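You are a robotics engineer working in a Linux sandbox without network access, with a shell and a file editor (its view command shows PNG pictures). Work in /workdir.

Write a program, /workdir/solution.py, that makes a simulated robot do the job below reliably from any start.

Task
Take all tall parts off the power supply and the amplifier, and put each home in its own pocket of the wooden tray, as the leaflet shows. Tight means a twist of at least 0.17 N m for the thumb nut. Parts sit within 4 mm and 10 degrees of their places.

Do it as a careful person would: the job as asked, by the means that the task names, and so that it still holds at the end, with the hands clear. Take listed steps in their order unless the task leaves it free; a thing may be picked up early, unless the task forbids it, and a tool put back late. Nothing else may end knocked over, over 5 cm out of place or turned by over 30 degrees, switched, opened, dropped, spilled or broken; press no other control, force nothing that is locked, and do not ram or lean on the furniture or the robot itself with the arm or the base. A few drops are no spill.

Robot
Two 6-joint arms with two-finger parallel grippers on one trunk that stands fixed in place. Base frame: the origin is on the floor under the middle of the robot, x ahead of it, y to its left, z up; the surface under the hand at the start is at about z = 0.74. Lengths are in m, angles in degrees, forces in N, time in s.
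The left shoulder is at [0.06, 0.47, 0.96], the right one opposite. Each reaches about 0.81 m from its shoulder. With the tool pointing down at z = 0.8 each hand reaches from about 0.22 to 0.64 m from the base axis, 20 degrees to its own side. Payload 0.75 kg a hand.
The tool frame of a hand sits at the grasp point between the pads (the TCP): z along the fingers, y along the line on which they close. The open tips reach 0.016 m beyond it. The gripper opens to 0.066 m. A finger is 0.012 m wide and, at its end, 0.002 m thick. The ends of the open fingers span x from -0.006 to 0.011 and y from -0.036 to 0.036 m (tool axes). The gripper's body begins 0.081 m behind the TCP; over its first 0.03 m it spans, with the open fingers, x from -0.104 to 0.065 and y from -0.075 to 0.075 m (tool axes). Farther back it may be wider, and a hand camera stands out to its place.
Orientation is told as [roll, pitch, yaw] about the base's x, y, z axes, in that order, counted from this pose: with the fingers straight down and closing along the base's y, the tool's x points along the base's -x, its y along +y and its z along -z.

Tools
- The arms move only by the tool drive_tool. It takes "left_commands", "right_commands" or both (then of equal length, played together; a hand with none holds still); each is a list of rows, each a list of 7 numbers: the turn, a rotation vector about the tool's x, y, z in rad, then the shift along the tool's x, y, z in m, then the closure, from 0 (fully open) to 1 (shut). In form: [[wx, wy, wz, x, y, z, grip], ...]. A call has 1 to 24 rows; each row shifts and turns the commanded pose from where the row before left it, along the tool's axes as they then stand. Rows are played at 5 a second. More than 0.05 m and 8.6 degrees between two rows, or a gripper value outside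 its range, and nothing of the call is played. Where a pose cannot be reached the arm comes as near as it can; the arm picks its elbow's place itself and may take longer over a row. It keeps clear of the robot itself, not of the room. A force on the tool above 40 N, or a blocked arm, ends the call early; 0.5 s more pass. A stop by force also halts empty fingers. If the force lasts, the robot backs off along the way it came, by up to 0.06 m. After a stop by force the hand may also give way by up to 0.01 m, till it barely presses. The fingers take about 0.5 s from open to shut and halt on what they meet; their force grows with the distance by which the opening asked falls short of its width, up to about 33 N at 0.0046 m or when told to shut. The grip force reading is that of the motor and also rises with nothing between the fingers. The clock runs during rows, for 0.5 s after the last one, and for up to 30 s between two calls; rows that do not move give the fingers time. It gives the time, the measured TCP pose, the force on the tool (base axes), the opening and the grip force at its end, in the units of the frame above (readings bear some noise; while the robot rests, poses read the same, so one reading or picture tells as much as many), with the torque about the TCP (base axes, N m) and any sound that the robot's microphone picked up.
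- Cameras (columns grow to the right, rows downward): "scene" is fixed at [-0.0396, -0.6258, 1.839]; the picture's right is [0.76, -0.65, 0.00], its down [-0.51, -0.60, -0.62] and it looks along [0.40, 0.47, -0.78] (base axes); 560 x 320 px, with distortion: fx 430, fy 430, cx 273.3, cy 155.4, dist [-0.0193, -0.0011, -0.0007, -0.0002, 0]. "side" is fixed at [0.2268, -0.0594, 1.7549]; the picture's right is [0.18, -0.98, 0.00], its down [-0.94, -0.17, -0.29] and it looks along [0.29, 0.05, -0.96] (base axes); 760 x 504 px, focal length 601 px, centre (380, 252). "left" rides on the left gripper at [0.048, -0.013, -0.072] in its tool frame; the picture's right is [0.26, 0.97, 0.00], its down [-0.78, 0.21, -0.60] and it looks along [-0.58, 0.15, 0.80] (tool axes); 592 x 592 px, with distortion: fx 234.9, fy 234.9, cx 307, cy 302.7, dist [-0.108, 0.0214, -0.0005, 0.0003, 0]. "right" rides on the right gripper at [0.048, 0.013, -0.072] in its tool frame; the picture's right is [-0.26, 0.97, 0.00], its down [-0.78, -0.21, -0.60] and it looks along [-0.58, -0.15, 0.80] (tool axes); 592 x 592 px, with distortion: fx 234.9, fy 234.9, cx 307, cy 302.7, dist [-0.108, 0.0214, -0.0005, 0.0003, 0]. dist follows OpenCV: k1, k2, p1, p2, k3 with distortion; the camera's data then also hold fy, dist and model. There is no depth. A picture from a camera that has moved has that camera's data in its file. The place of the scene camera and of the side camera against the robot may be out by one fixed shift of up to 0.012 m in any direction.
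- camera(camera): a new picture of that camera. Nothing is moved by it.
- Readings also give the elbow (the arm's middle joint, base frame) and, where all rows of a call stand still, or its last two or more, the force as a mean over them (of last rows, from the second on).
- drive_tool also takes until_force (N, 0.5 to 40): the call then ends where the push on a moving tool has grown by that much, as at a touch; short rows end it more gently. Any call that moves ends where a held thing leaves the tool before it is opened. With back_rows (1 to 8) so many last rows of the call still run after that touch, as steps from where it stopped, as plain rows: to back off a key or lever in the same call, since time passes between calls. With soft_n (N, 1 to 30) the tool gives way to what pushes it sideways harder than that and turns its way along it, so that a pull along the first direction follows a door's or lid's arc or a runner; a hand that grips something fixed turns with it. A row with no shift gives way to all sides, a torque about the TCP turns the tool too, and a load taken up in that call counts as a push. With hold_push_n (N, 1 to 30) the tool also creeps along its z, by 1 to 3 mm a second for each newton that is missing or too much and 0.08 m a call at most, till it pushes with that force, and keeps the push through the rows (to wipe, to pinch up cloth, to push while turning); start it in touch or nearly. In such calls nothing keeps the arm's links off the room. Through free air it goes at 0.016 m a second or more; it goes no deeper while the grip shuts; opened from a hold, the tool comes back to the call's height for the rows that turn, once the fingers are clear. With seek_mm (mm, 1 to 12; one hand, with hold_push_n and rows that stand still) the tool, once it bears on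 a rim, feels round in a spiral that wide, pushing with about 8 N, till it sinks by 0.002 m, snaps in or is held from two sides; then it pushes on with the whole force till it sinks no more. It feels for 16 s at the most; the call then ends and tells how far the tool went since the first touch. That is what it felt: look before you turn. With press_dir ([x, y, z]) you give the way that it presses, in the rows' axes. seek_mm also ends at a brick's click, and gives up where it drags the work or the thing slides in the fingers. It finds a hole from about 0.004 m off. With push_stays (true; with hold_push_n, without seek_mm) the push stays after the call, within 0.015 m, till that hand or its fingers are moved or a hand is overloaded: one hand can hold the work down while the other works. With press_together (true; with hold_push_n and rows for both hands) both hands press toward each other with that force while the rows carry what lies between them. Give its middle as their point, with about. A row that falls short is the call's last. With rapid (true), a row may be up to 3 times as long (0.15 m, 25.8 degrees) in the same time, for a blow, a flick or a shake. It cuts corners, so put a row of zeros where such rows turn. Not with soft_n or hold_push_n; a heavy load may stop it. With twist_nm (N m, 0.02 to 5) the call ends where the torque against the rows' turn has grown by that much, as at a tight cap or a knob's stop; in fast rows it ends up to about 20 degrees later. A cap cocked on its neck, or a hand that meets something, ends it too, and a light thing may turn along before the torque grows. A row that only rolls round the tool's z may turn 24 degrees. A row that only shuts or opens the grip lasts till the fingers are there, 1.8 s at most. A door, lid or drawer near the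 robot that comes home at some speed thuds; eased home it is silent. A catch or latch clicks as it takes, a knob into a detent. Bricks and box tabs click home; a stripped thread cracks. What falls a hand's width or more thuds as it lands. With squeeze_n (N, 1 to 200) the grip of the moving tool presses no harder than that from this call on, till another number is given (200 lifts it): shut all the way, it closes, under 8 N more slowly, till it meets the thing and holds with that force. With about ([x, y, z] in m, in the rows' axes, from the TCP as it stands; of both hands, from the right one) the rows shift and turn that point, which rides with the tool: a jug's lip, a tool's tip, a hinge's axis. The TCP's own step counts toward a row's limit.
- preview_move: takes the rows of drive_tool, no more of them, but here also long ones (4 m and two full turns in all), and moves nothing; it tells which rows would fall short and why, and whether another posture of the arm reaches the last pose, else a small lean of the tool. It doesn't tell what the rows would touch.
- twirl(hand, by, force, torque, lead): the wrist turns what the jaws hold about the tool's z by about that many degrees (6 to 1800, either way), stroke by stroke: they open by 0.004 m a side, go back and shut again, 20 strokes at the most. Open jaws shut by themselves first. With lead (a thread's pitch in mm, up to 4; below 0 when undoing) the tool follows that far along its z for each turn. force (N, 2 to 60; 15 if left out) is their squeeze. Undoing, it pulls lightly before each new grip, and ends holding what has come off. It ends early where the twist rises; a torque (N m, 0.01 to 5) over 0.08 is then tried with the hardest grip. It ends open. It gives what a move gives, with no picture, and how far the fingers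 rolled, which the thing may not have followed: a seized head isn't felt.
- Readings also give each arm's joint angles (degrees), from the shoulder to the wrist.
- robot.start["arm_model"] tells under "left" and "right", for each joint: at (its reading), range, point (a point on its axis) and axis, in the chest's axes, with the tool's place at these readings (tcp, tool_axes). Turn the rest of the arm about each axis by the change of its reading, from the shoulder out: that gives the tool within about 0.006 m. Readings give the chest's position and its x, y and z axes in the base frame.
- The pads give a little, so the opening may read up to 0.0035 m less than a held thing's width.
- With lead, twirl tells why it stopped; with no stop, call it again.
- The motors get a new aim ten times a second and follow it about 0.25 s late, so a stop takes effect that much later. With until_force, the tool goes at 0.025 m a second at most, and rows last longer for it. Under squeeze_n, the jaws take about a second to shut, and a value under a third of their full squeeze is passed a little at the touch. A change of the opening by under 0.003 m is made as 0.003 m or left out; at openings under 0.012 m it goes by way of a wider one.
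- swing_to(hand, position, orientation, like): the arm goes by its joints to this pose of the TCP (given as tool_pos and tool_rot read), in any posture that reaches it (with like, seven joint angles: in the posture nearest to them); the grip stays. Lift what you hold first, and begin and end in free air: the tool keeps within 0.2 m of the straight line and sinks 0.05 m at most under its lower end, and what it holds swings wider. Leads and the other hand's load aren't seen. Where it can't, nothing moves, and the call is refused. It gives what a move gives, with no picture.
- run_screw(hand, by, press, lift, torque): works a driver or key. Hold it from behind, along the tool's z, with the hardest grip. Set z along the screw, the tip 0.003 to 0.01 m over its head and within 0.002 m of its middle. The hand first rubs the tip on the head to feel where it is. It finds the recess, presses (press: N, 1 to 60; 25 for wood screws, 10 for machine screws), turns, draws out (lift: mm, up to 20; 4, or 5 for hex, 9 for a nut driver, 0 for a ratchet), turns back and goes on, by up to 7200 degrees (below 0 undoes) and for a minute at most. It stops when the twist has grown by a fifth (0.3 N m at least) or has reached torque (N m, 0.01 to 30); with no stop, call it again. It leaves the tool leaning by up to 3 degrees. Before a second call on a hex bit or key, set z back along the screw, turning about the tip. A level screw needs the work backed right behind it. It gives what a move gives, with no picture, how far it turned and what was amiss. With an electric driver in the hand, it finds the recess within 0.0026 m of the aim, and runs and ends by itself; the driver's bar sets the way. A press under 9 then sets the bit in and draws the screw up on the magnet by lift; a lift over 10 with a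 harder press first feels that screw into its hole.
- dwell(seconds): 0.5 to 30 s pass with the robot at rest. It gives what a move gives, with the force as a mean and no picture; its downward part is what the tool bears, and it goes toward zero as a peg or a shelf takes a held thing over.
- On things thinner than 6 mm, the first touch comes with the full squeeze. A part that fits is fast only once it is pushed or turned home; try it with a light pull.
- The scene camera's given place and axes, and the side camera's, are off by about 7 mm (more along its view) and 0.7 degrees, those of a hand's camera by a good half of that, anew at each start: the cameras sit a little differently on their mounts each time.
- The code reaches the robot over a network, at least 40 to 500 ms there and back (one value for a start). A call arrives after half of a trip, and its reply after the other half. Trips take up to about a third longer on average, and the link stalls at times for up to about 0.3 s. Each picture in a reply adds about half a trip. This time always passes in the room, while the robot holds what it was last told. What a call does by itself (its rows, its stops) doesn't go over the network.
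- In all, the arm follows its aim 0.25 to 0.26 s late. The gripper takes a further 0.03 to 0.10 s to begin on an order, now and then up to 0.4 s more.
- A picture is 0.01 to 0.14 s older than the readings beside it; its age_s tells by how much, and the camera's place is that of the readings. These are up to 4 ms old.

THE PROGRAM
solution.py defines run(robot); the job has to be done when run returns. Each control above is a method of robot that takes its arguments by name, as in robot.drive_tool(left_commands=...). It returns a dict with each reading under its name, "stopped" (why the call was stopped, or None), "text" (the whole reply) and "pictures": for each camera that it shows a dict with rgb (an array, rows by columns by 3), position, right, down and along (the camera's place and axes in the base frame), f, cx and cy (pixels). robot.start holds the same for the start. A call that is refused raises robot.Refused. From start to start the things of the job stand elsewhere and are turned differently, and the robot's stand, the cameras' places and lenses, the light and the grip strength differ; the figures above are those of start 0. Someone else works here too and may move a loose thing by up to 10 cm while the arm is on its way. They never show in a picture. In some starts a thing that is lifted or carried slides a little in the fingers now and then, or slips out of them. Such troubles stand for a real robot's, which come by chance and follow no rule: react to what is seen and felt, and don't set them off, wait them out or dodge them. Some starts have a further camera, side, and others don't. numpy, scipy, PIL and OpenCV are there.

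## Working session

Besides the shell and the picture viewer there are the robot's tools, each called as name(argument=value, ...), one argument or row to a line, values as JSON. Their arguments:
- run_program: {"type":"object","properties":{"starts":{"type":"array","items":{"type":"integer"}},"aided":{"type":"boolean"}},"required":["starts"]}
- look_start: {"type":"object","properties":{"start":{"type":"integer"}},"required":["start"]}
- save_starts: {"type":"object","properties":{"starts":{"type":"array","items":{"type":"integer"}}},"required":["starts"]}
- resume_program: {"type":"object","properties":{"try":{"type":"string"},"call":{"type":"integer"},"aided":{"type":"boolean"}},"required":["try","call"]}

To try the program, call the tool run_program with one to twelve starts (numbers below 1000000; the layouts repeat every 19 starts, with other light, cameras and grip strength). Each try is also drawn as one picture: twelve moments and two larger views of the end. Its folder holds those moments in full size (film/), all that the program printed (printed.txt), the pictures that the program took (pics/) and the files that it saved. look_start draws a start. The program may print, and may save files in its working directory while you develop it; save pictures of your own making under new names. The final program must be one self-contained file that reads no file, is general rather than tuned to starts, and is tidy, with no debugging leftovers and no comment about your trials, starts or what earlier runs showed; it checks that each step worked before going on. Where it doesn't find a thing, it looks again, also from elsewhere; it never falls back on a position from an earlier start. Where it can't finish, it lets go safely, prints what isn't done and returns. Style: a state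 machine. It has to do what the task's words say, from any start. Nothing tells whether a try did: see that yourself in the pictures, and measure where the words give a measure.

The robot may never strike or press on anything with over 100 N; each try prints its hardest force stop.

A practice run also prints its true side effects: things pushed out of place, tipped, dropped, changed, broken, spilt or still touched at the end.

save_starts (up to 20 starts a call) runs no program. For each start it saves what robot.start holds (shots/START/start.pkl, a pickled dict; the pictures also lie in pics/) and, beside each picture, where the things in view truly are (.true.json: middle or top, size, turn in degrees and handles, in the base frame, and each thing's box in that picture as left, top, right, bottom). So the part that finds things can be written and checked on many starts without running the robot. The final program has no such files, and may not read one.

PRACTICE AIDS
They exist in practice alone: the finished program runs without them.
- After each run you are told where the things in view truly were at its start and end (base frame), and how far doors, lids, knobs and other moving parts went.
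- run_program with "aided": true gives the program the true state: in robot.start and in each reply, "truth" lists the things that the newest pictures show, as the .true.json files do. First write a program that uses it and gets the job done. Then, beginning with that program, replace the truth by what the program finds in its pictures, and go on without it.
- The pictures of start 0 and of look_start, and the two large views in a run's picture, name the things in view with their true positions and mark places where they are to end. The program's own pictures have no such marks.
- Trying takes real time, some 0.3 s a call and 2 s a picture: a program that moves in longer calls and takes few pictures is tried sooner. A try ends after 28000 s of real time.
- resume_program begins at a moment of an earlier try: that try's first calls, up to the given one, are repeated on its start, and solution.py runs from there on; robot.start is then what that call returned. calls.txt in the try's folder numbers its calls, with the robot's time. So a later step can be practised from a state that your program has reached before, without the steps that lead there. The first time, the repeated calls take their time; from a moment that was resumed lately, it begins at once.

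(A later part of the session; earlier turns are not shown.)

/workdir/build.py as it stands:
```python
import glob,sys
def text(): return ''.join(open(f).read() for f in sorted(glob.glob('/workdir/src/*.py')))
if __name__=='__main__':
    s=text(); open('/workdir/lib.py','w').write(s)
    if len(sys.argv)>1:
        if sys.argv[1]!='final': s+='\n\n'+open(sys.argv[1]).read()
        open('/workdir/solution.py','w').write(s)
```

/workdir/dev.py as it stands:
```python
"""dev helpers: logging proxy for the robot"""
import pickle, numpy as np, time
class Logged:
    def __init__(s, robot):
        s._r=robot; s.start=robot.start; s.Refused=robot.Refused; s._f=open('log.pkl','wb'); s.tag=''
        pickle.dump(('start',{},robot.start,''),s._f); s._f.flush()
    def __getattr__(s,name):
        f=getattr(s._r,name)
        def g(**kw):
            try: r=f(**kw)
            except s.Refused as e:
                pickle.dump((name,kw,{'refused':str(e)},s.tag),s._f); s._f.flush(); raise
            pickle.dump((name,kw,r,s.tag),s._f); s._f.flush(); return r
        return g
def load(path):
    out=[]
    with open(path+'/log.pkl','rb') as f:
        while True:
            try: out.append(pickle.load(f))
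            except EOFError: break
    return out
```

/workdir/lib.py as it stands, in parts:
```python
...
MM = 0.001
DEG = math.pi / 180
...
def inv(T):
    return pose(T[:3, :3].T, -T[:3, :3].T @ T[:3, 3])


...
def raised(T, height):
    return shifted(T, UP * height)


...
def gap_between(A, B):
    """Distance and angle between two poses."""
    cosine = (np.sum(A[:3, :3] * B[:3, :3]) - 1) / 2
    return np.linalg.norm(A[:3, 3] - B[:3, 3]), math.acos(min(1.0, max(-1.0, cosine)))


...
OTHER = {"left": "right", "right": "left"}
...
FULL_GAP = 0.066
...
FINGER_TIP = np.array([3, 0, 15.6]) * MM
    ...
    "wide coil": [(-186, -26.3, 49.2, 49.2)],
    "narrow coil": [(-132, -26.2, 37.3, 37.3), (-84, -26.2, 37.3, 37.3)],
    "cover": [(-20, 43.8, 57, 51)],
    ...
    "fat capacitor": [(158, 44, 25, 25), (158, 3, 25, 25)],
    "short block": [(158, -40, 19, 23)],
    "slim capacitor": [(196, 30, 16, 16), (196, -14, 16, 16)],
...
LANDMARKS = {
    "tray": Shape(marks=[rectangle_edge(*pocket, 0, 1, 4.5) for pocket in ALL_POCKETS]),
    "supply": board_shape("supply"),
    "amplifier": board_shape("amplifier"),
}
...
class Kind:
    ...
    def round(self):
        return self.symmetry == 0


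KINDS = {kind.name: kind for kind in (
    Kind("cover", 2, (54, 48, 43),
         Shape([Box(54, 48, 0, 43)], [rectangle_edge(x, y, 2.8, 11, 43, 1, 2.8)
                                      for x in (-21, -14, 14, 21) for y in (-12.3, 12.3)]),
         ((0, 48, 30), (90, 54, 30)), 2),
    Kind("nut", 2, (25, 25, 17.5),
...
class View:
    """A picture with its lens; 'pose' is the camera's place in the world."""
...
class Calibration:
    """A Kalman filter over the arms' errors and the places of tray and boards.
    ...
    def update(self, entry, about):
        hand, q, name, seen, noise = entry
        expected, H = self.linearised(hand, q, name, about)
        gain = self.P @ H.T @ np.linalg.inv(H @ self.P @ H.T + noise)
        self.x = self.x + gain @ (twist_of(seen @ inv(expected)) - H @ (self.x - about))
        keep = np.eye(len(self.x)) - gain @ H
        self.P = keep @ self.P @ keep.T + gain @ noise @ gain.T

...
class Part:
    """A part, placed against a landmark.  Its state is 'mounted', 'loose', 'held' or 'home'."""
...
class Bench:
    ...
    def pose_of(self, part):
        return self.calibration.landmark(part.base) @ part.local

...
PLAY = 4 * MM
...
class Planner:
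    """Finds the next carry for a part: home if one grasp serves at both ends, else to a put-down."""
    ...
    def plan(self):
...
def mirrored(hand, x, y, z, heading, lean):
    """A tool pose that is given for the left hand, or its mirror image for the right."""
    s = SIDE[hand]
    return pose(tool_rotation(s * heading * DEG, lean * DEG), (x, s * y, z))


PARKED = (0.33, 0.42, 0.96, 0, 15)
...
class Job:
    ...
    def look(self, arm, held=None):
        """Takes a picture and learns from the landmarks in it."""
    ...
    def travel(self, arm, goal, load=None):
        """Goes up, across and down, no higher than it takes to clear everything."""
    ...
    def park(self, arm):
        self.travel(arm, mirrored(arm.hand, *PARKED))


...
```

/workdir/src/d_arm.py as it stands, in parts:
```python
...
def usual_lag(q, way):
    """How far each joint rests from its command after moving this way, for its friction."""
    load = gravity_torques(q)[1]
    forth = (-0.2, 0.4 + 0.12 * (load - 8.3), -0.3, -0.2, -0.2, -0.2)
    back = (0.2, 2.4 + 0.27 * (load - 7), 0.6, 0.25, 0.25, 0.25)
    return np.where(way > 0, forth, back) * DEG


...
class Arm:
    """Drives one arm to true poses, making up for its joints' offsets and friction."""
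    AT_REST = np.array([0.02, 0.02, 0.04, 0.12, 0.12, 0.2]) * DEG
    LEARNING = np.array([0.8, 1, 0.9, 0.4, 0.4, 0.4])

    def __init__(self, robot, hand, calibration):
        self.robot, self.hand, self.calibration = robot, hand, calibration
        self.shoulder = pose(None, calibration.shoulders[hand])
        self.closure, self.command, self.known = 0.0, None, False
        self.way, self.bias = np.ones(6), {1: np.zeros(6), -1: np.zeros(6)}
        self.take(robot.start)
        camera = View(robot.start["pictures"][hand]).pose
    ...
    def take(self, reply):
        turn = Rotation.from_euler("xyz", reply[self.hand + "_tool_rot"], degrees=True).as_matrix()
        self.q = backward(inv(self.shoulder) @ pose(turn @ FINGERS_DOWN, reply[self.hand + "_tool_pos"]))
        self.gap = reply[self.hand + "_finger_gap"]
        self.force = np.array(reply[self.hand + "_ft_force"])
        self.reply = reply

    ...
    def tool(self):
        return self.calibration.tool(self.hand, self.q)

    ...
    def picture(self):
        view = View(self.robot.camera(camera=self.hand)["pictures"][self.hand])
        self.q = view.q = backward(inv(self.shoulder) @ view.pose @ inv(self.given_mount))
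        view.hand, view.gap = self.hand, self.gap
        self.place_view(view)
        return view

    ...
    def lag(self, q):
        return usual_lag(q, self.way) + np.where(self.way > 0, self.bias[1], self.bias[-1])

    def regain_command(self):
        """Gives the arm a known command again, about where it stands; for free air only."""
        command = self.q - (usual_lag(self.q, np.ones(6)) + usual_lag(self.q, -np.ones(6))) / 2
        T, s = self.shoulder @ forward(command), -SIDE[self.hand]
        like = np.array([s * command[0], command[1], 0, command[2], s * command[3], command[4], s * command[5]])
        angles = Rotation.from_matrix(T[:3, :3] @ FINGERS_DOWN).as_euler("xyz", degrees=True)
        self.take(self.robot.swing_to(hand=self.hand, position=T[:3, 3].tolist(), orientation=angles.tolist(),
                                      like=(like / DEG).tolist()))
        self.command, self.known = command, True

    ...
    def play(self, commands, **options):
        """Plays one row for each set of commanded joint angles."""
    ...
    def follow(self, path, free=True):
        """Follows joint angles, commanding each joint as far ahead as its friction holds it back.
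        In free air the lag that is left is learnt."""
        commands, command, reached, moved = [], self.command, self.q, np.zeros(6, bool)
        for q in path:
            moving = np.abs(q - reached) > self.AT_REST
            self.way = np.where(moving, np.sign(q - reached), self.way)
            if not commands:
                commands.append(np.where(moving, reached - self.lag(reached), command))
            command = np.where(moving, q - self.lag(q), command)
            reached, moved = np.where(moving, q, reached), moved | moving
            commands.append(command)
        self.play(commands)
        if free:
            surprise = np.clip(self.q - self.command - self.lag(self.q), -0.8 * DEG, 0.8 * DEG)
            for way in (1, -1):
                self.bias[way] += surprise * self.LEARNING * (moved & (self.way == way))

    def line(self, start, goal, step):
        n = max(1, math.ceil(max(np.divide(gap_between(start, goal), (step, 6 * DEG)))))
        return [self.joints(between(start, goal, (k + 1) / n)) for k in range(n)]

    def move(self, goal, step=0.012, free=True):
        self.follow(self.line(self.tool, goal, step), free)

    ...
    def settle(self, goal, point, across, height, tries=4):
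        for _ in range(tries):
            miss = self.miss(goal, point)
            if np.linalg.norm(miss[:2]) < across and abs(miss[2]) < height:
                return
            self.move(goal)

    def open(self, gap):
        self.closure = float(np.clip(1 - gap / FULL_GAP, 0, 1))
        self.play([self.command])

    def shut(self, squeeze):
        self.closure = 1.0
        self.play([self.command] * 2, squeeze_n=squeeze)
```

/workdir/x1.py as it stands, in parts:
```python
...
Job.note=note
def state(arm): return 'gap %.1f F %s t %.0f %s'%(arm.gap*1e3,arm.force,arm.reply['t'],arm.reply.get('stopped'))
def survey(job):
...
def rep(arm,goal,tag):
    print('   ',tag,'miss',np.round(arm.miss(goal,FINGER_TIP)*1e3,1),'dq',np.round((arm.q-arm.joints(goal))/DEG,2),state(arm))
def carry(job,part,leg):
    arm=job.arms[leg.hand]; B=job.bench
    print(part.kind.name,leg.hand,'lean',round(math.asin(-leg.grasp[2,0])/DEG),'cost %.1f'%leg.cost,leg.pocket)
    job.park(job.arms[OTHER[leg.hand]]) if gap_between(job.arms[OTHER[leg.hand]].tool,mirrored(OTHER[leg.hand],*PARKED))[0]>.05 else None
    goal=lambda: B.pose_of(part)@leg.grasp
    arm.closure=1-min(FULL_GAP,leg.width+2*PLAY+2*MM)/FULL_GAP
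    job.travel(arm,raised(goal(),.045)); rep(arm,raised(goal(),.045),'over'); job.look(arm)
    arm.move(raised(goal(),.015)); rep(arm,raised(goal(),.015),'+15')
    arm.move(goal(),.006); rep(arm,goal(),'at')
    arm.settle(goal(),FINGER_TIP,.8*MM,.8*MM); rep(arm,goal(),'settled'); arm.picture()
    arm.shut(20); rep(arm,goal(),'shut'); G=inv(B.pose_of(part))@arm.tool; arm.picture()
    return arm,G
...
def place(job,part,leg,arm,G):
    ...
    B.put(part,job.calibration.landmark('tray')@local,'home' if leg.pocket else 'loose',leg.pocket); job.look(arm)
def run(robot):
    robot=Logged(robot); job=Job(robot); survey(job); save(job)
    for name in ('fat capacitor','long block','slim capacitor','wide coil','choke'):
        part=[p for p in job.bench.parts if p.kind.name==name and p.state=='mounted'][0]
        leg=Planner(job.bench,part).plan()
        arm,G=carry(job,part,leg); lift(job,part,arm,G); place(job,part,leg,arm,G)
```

View /workdir/v/a.png

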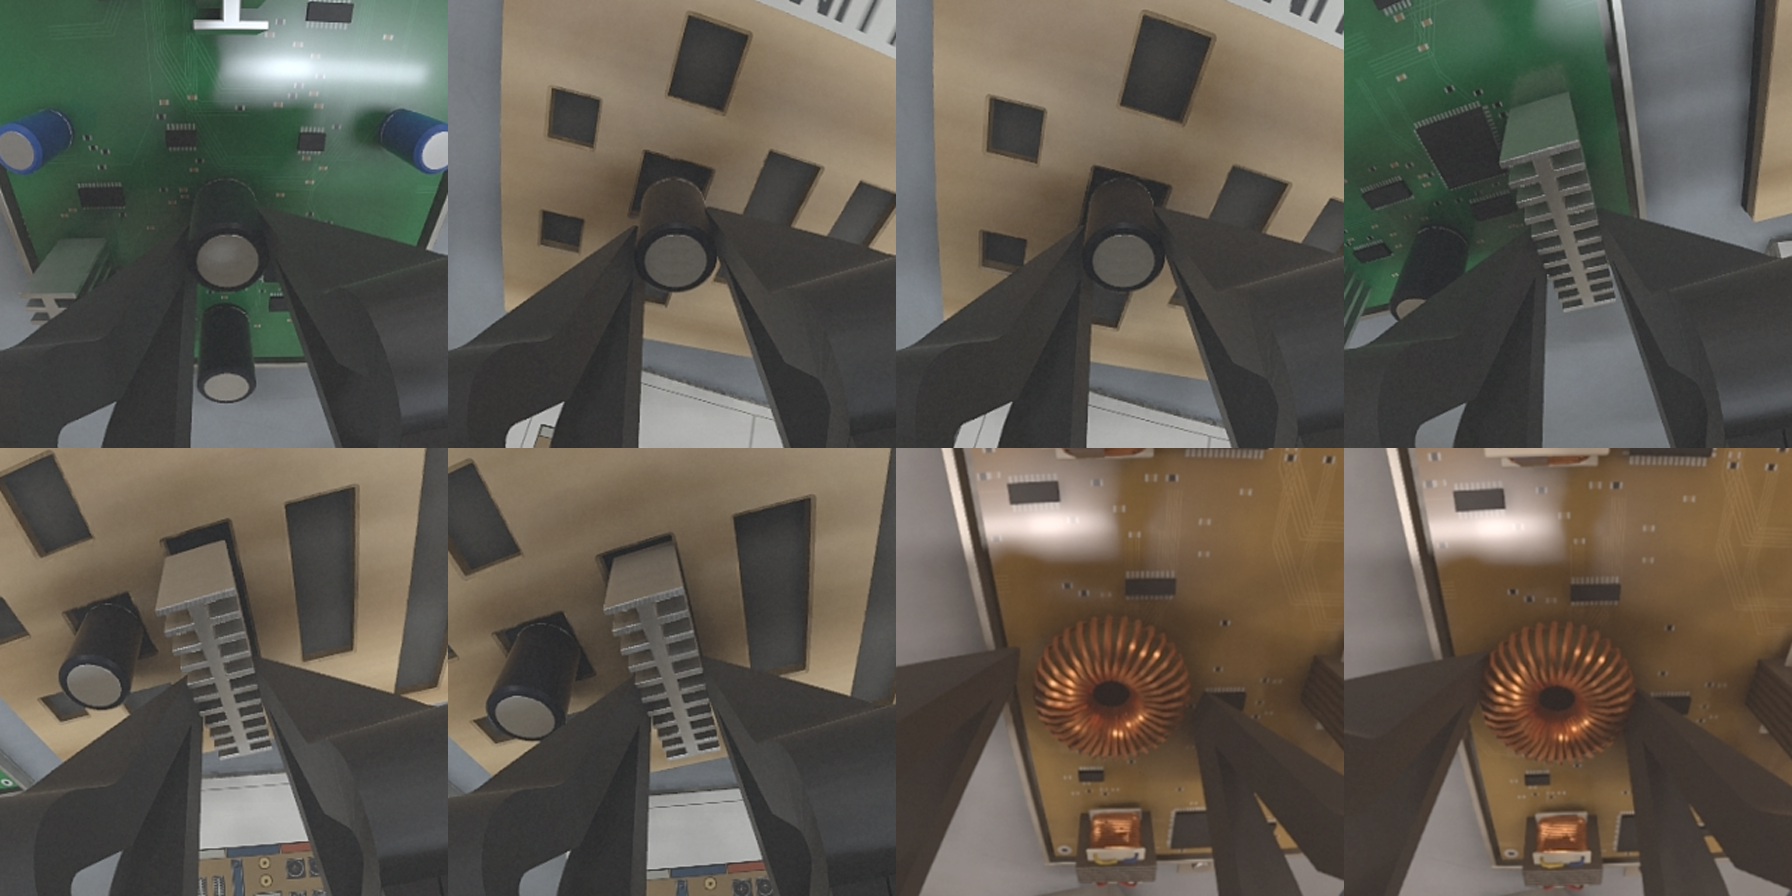

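```bash
cd /workdir; sed -n 38,46p runs/006_start0/calls.txt | cut -c1-120; python3 - <<'E'
p='/workdir/src/d_arm.py'; s=open(p).read()
s=s.replace('''    forth = (-0.2, 0.4 + 0.12 * (load - 8.3), -0.3, -0.2, -0.2, -0.2)
    back = (0.2, 2.4 + 0.27 * (load - 7), 0.6, 0.25, 0.25, 0.25)''','''    forth = (-0.15, 0.3 + 0.12 * (load - 8.3), -0.05, -0.2, -0.2, -0.2)
    back = (0.17, 2.3 + 0.27 * (load - 7), 0.8, 0.15, 0.2, 0.2)''')
s=s.replace("LEARNING = np.array([0.8, 1, 0.9, 0.4, 0.4, 0.4])","LEARNING = np.array([0.3, 0.6, 0.4, 0.1, 0.1, 0.1])")
s=s.replace('''        self.play(commands)
        if free:
            surprise = np.clip(self.q - self.command - self.lag(self.q), -0.8 * DEG, 0.8 * DEG)''','''        self.play(commands + [command] * 2)
        if free:
            surprise = np.clip(self.q - self.command - self.lag(self.q), -0.6 * DEG, 0.6 * DEG)''')
s=s.replace('''        command = self.q - (usual_lag(self.q, np.ones(6)) + usual_lag(self.q, -np.ones(6))) / 2
        T, s''','''        command = self.neutral()
        T, s''')
s=s.replace('''    def regain_command(self):''','''    def neutral(self):
        """The command under which the arm is least apt to creep from where it stands."""
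        return self.q - sum(usual_lag(self.q, np.full(6, way)) + self.bias[way] for way in (1, -1)) / 2

    def regain_command(self):''')
s=s.replace('''        self.play([self.command])

''','''        self.play([self.neutral()])

''').replace("self.play([self.command] * 2, squeeze_n=squeeze)","self.play([self.neutral()] * 2, squeeze_n=squeeze)")
s=s.replace('''        view = View(self.robot.camera(camera=self.hand)["pictures"][self.hand])
''','''        view = View(self.robot.camera(camera=self.hand)["pictures"][self.hand])
''')
open(p,'w').write(s)
s=open('/workdir/x1.py').read()
s=s[:s.index('def run(robot)')]
s=s.replace("arm.reply.get('stopped'))","arm.reply.get('stopped') or '')+str(arm.reply.get('heard') or '')")
s+='''
def restore(robot,path):
    d=pickle.load(open(path,'rb')); job=Job.__new__(Job); job.robot=robot
    job.calibration=Calibration.__new__(Calibration); job.calibration.__dict__.update(d['cal'])
    job.arms={}
    for h,a in d['arms'].items():
        arm=Arm.__new__(Arm); arm.__dict__.update(a); arm.robot=robot; arm.calibration=job.calibration; job.arms[h]=arm
    job.bench=Bench(job.calibration); job.bench.leaflet=d['leaflet']; job.bench.parts=[Part(KINDS[n],*r) for n,*r in d['parts']]
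    job.found,job.views=set(LANDMARKS),[]
    return job
'''
open('/workdir/xlib.py','w').write(s)
p='/workdir/build.py'; s=open(p).read()
s=s.replace("s+='\\n\\n'+open(sys.argv[1]).read()","s+=''.join('\\n\\n'+open(f).read() for f in sys.argv[1:])")
open(p,'w').write(s)
E
cat > x3.py <<'E'
Job.note=lambda *a:None
def pull(job,part,arm,G):
    T=arm.tool
    for z in np.arange(.005,.1,.01):
        try: arm.follow(arm.line(raised(T,max(0,z-.01)),raised(T,z),.005),free=False)
        except Trouble as e: print('    ',e); return False
        print('    pull %.0f'%(z*1e3),np.round((arm.tool[:3,3]-T[:3,3])*1e3,1),state(arm))
        if arm.tool[2,3]-T[2,3]>.012: break
    arm.move(raised(T,.045)); part.state='held'; arm.picture(); return True
def grab(job,part,leg,squeeze):
    arm=job.arms[leg.hand]; B=job.bench
    print(part.kind.name,leg.hand,'lean',round(math.asin(-leg.grasp[2,0])/DEG),'cost %.1f'%leg.cost,leg.pocket)
    job.park(job.arms[OTHER[leg.hand]]) if gap_between(job.arms[OTHER[leg.hand]].tool,mirrored(OTHER[leg.hand],*PARKED))[0]>.05 else None
    goal=lambda: B.pose_of(part)@leg.grasp
    arm.closure=1-min(FULL_GAP,leg.width+2*PLAY+2*MM)/FULL_GAP
    job.travel(arm,raised(goal(),.045)); job.look(arm)
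    arm.move(raised(goal(),.015)); arm.move(goal(),.006); arm.settle(goal(),FINGER_TIP,1.2*MM,1.2*MM,2); rep(arm,goal(),'at')
    if squeeze: arm.shut(squeeze); rep(arm,goal(),'shut %.1f'%arm.reply[arm.hand+'_grip_force'])
    G=inv(B.pose_of(part))@arm.tool; arm.picture()
    return arm,G
def run(robot):
    robot=Logged(robot); job=restore(robot,'/workdir/runs/006_start0/state.pkl')
    for name in ('wide coil','narrow coil','choke','short block'):
        part=[p for p in job.bench.parts if p.kind.name==name and p.state=='mounted'][0]
        leg=Planner(job.bench,part).plan()
        if not np.isfinite(leg.cost): print(name,'no plan'); continue
        arm,G=grab(job,part,leg,200)
        if pull(job,part,arm,G): place(job,part,leg,arm,G)
        else: arm.open(.06); arm.move(raised(arm.tool,.05),free=False)
    part=[p for p in job.bench.parts if p.kind.name=='nut'][0]
    leg=Planner(job.bench,part).plan(); arm,G=grab(job,part,leg,0); T=arm.tool
    for k in range(4):
        r=robot.twirl(hand='left',by=-360,force=25,lead=-1.0); arm.take(r)
        print('twirl',np.round((arm.tool[:3,3]-T[:3,3])*1e3,1),np.round(arm.q/DEG,1),state(arm),r['text'].split('chest axes')[-1][55:]); arm.picture()
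        if arm.gap<.027: break
E
python3 build.py xlib.py x3.py; python3 -c "import solution"
```

```text
38 77.6 s drive_tool
39 77.8 s camera
40 83.5 s drive_tool
41 83.8 s camera
42 87.2 s drive_tool
43 90.8 s drive_tool
44 91.1 s camera
45 93.0 s drive_tool
46 94.6 s drive_tool
```

```bash
cd /workdir && ls -la && wc -l src/*.py && cat build.py
```

```text
total 155752
drwxr-xr-x  9 agent agent      4096 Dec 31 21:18 .
drwxr-xr-x 22 root  root       4096 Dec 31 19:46 ..
drwxr-xr-x  2 agent agent      4096 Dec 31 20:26 __pycache__
-rw-r--r--  1 agent agent      2684 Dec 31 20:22 armfit.py
-rw-r--r--  1 agent agent      2057 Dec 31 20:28 ba_arm.py
-rw-r--r--  1 agent agent      2780 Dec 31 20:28 ba_board.py
-rw-r--r--  1 agent agent      2811 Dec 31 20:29 ba_finger.py
-rw-r--r--  1 agent agent      1617 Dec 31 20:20 ba_tray.py
-rw-r--r--  1 agent agent      8064 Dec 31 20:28 board.pkl
-rw-r--r--  1 agent agent       346 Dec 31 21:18 build.py
-rw-r--r--  1 agent agent       694 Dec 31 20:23 cal0.pkl
-rw-r--r--  1 agent agent      2726 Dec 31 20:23 cal0.py
-rw-r--r--  1 agent agent      1238 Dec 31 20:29 cal1.pkl
-rw-r--r--  1 agent agent       795 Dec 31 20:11 dev.py
-rw-r--r--  1 agent agent   7570895 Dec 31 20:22 fit0.pkl
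-rw-r--r--  1 agent agent      4410 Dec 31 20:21 fit0.py
-rw-r--r--  1 agent agent      1387 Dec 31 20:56 fitshape.py
-rw-r--r--  1 agent agent       984 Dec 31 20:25 fric.py
-rw-r--r--  1 agent agent      2462 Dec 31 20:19 geo.py
-rw-r--r--  1 agent agent     63283 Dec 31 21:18 lib.py
-rw-r--r--  1 agent agent      2462 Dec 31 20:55 mk_views.py
drwxr-xr-x  2 agent agent      4096 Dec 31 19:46 pics
drwxr-xr-x  9 agent agent      4096 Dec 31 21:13 runs
drwxr-xr-x 21 agent agent      4096 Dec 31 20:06 shots
-rw-r--r--  1 agent agent      2329 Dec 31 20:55 show.py
-rw-r--r--  1 agent agent     69454 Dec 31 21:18 solution.py
drwxr-xr-x  2 agent agent      4096 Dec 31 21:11 src
drwxr-xr-x  3 agent agent      4096 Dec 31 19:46 start0
-rw-r--r--  1 agent agent       406 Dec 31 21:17 t.py
-rw-r--r--  1 agent agent      2980 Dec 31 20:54 t_cal.py
-rw-r--r--  1 agent agent      2132 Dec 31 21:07 t_plan.py
-rw-r--r--  1 agent agent      2020 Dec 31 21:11 trace.py
-rw-r--r--  1 agent agent     16897 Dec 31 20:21 tray.pkl
drwxr-xr-x  2 agent agent      4096 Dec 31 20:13 v
-rw-r--r--  1 agent agent 151602188 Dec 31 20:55 views.pkl
-rw-r--r--  1 agent agent      3768 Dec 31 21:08 x1.py
-rw-r--r--  1 agent agent      2750 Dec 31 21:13 x2.py
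-rw-r--r--  1 agent agent      2187 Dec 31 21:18 x3.py
-rw-r--r--  1 agent agent      3980 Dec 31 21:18 xlib.py
  206 src/a_geometry.py
  295 src/b_models.py
  375 src/c_vision.py
  143 src/d_arm.py
  232 src/e_plan.py
  147 src/f_job.py
 1398 total
import glob,sys
def text(): return ''.join(open(f).read() for f in sorted(glob.glob('/workdir/src/*.py')))
if __name__=='__main__':
    s=text(); open('/workdir/lib.py','w').write(s)
    if len(sys.argv)>1:
        if sys.argv[1]!='final': s+=''.join('\n\n'+open(f).read() for f in sys.argv[1:])
        open('/workdir/solution.py','w').write(s)
```

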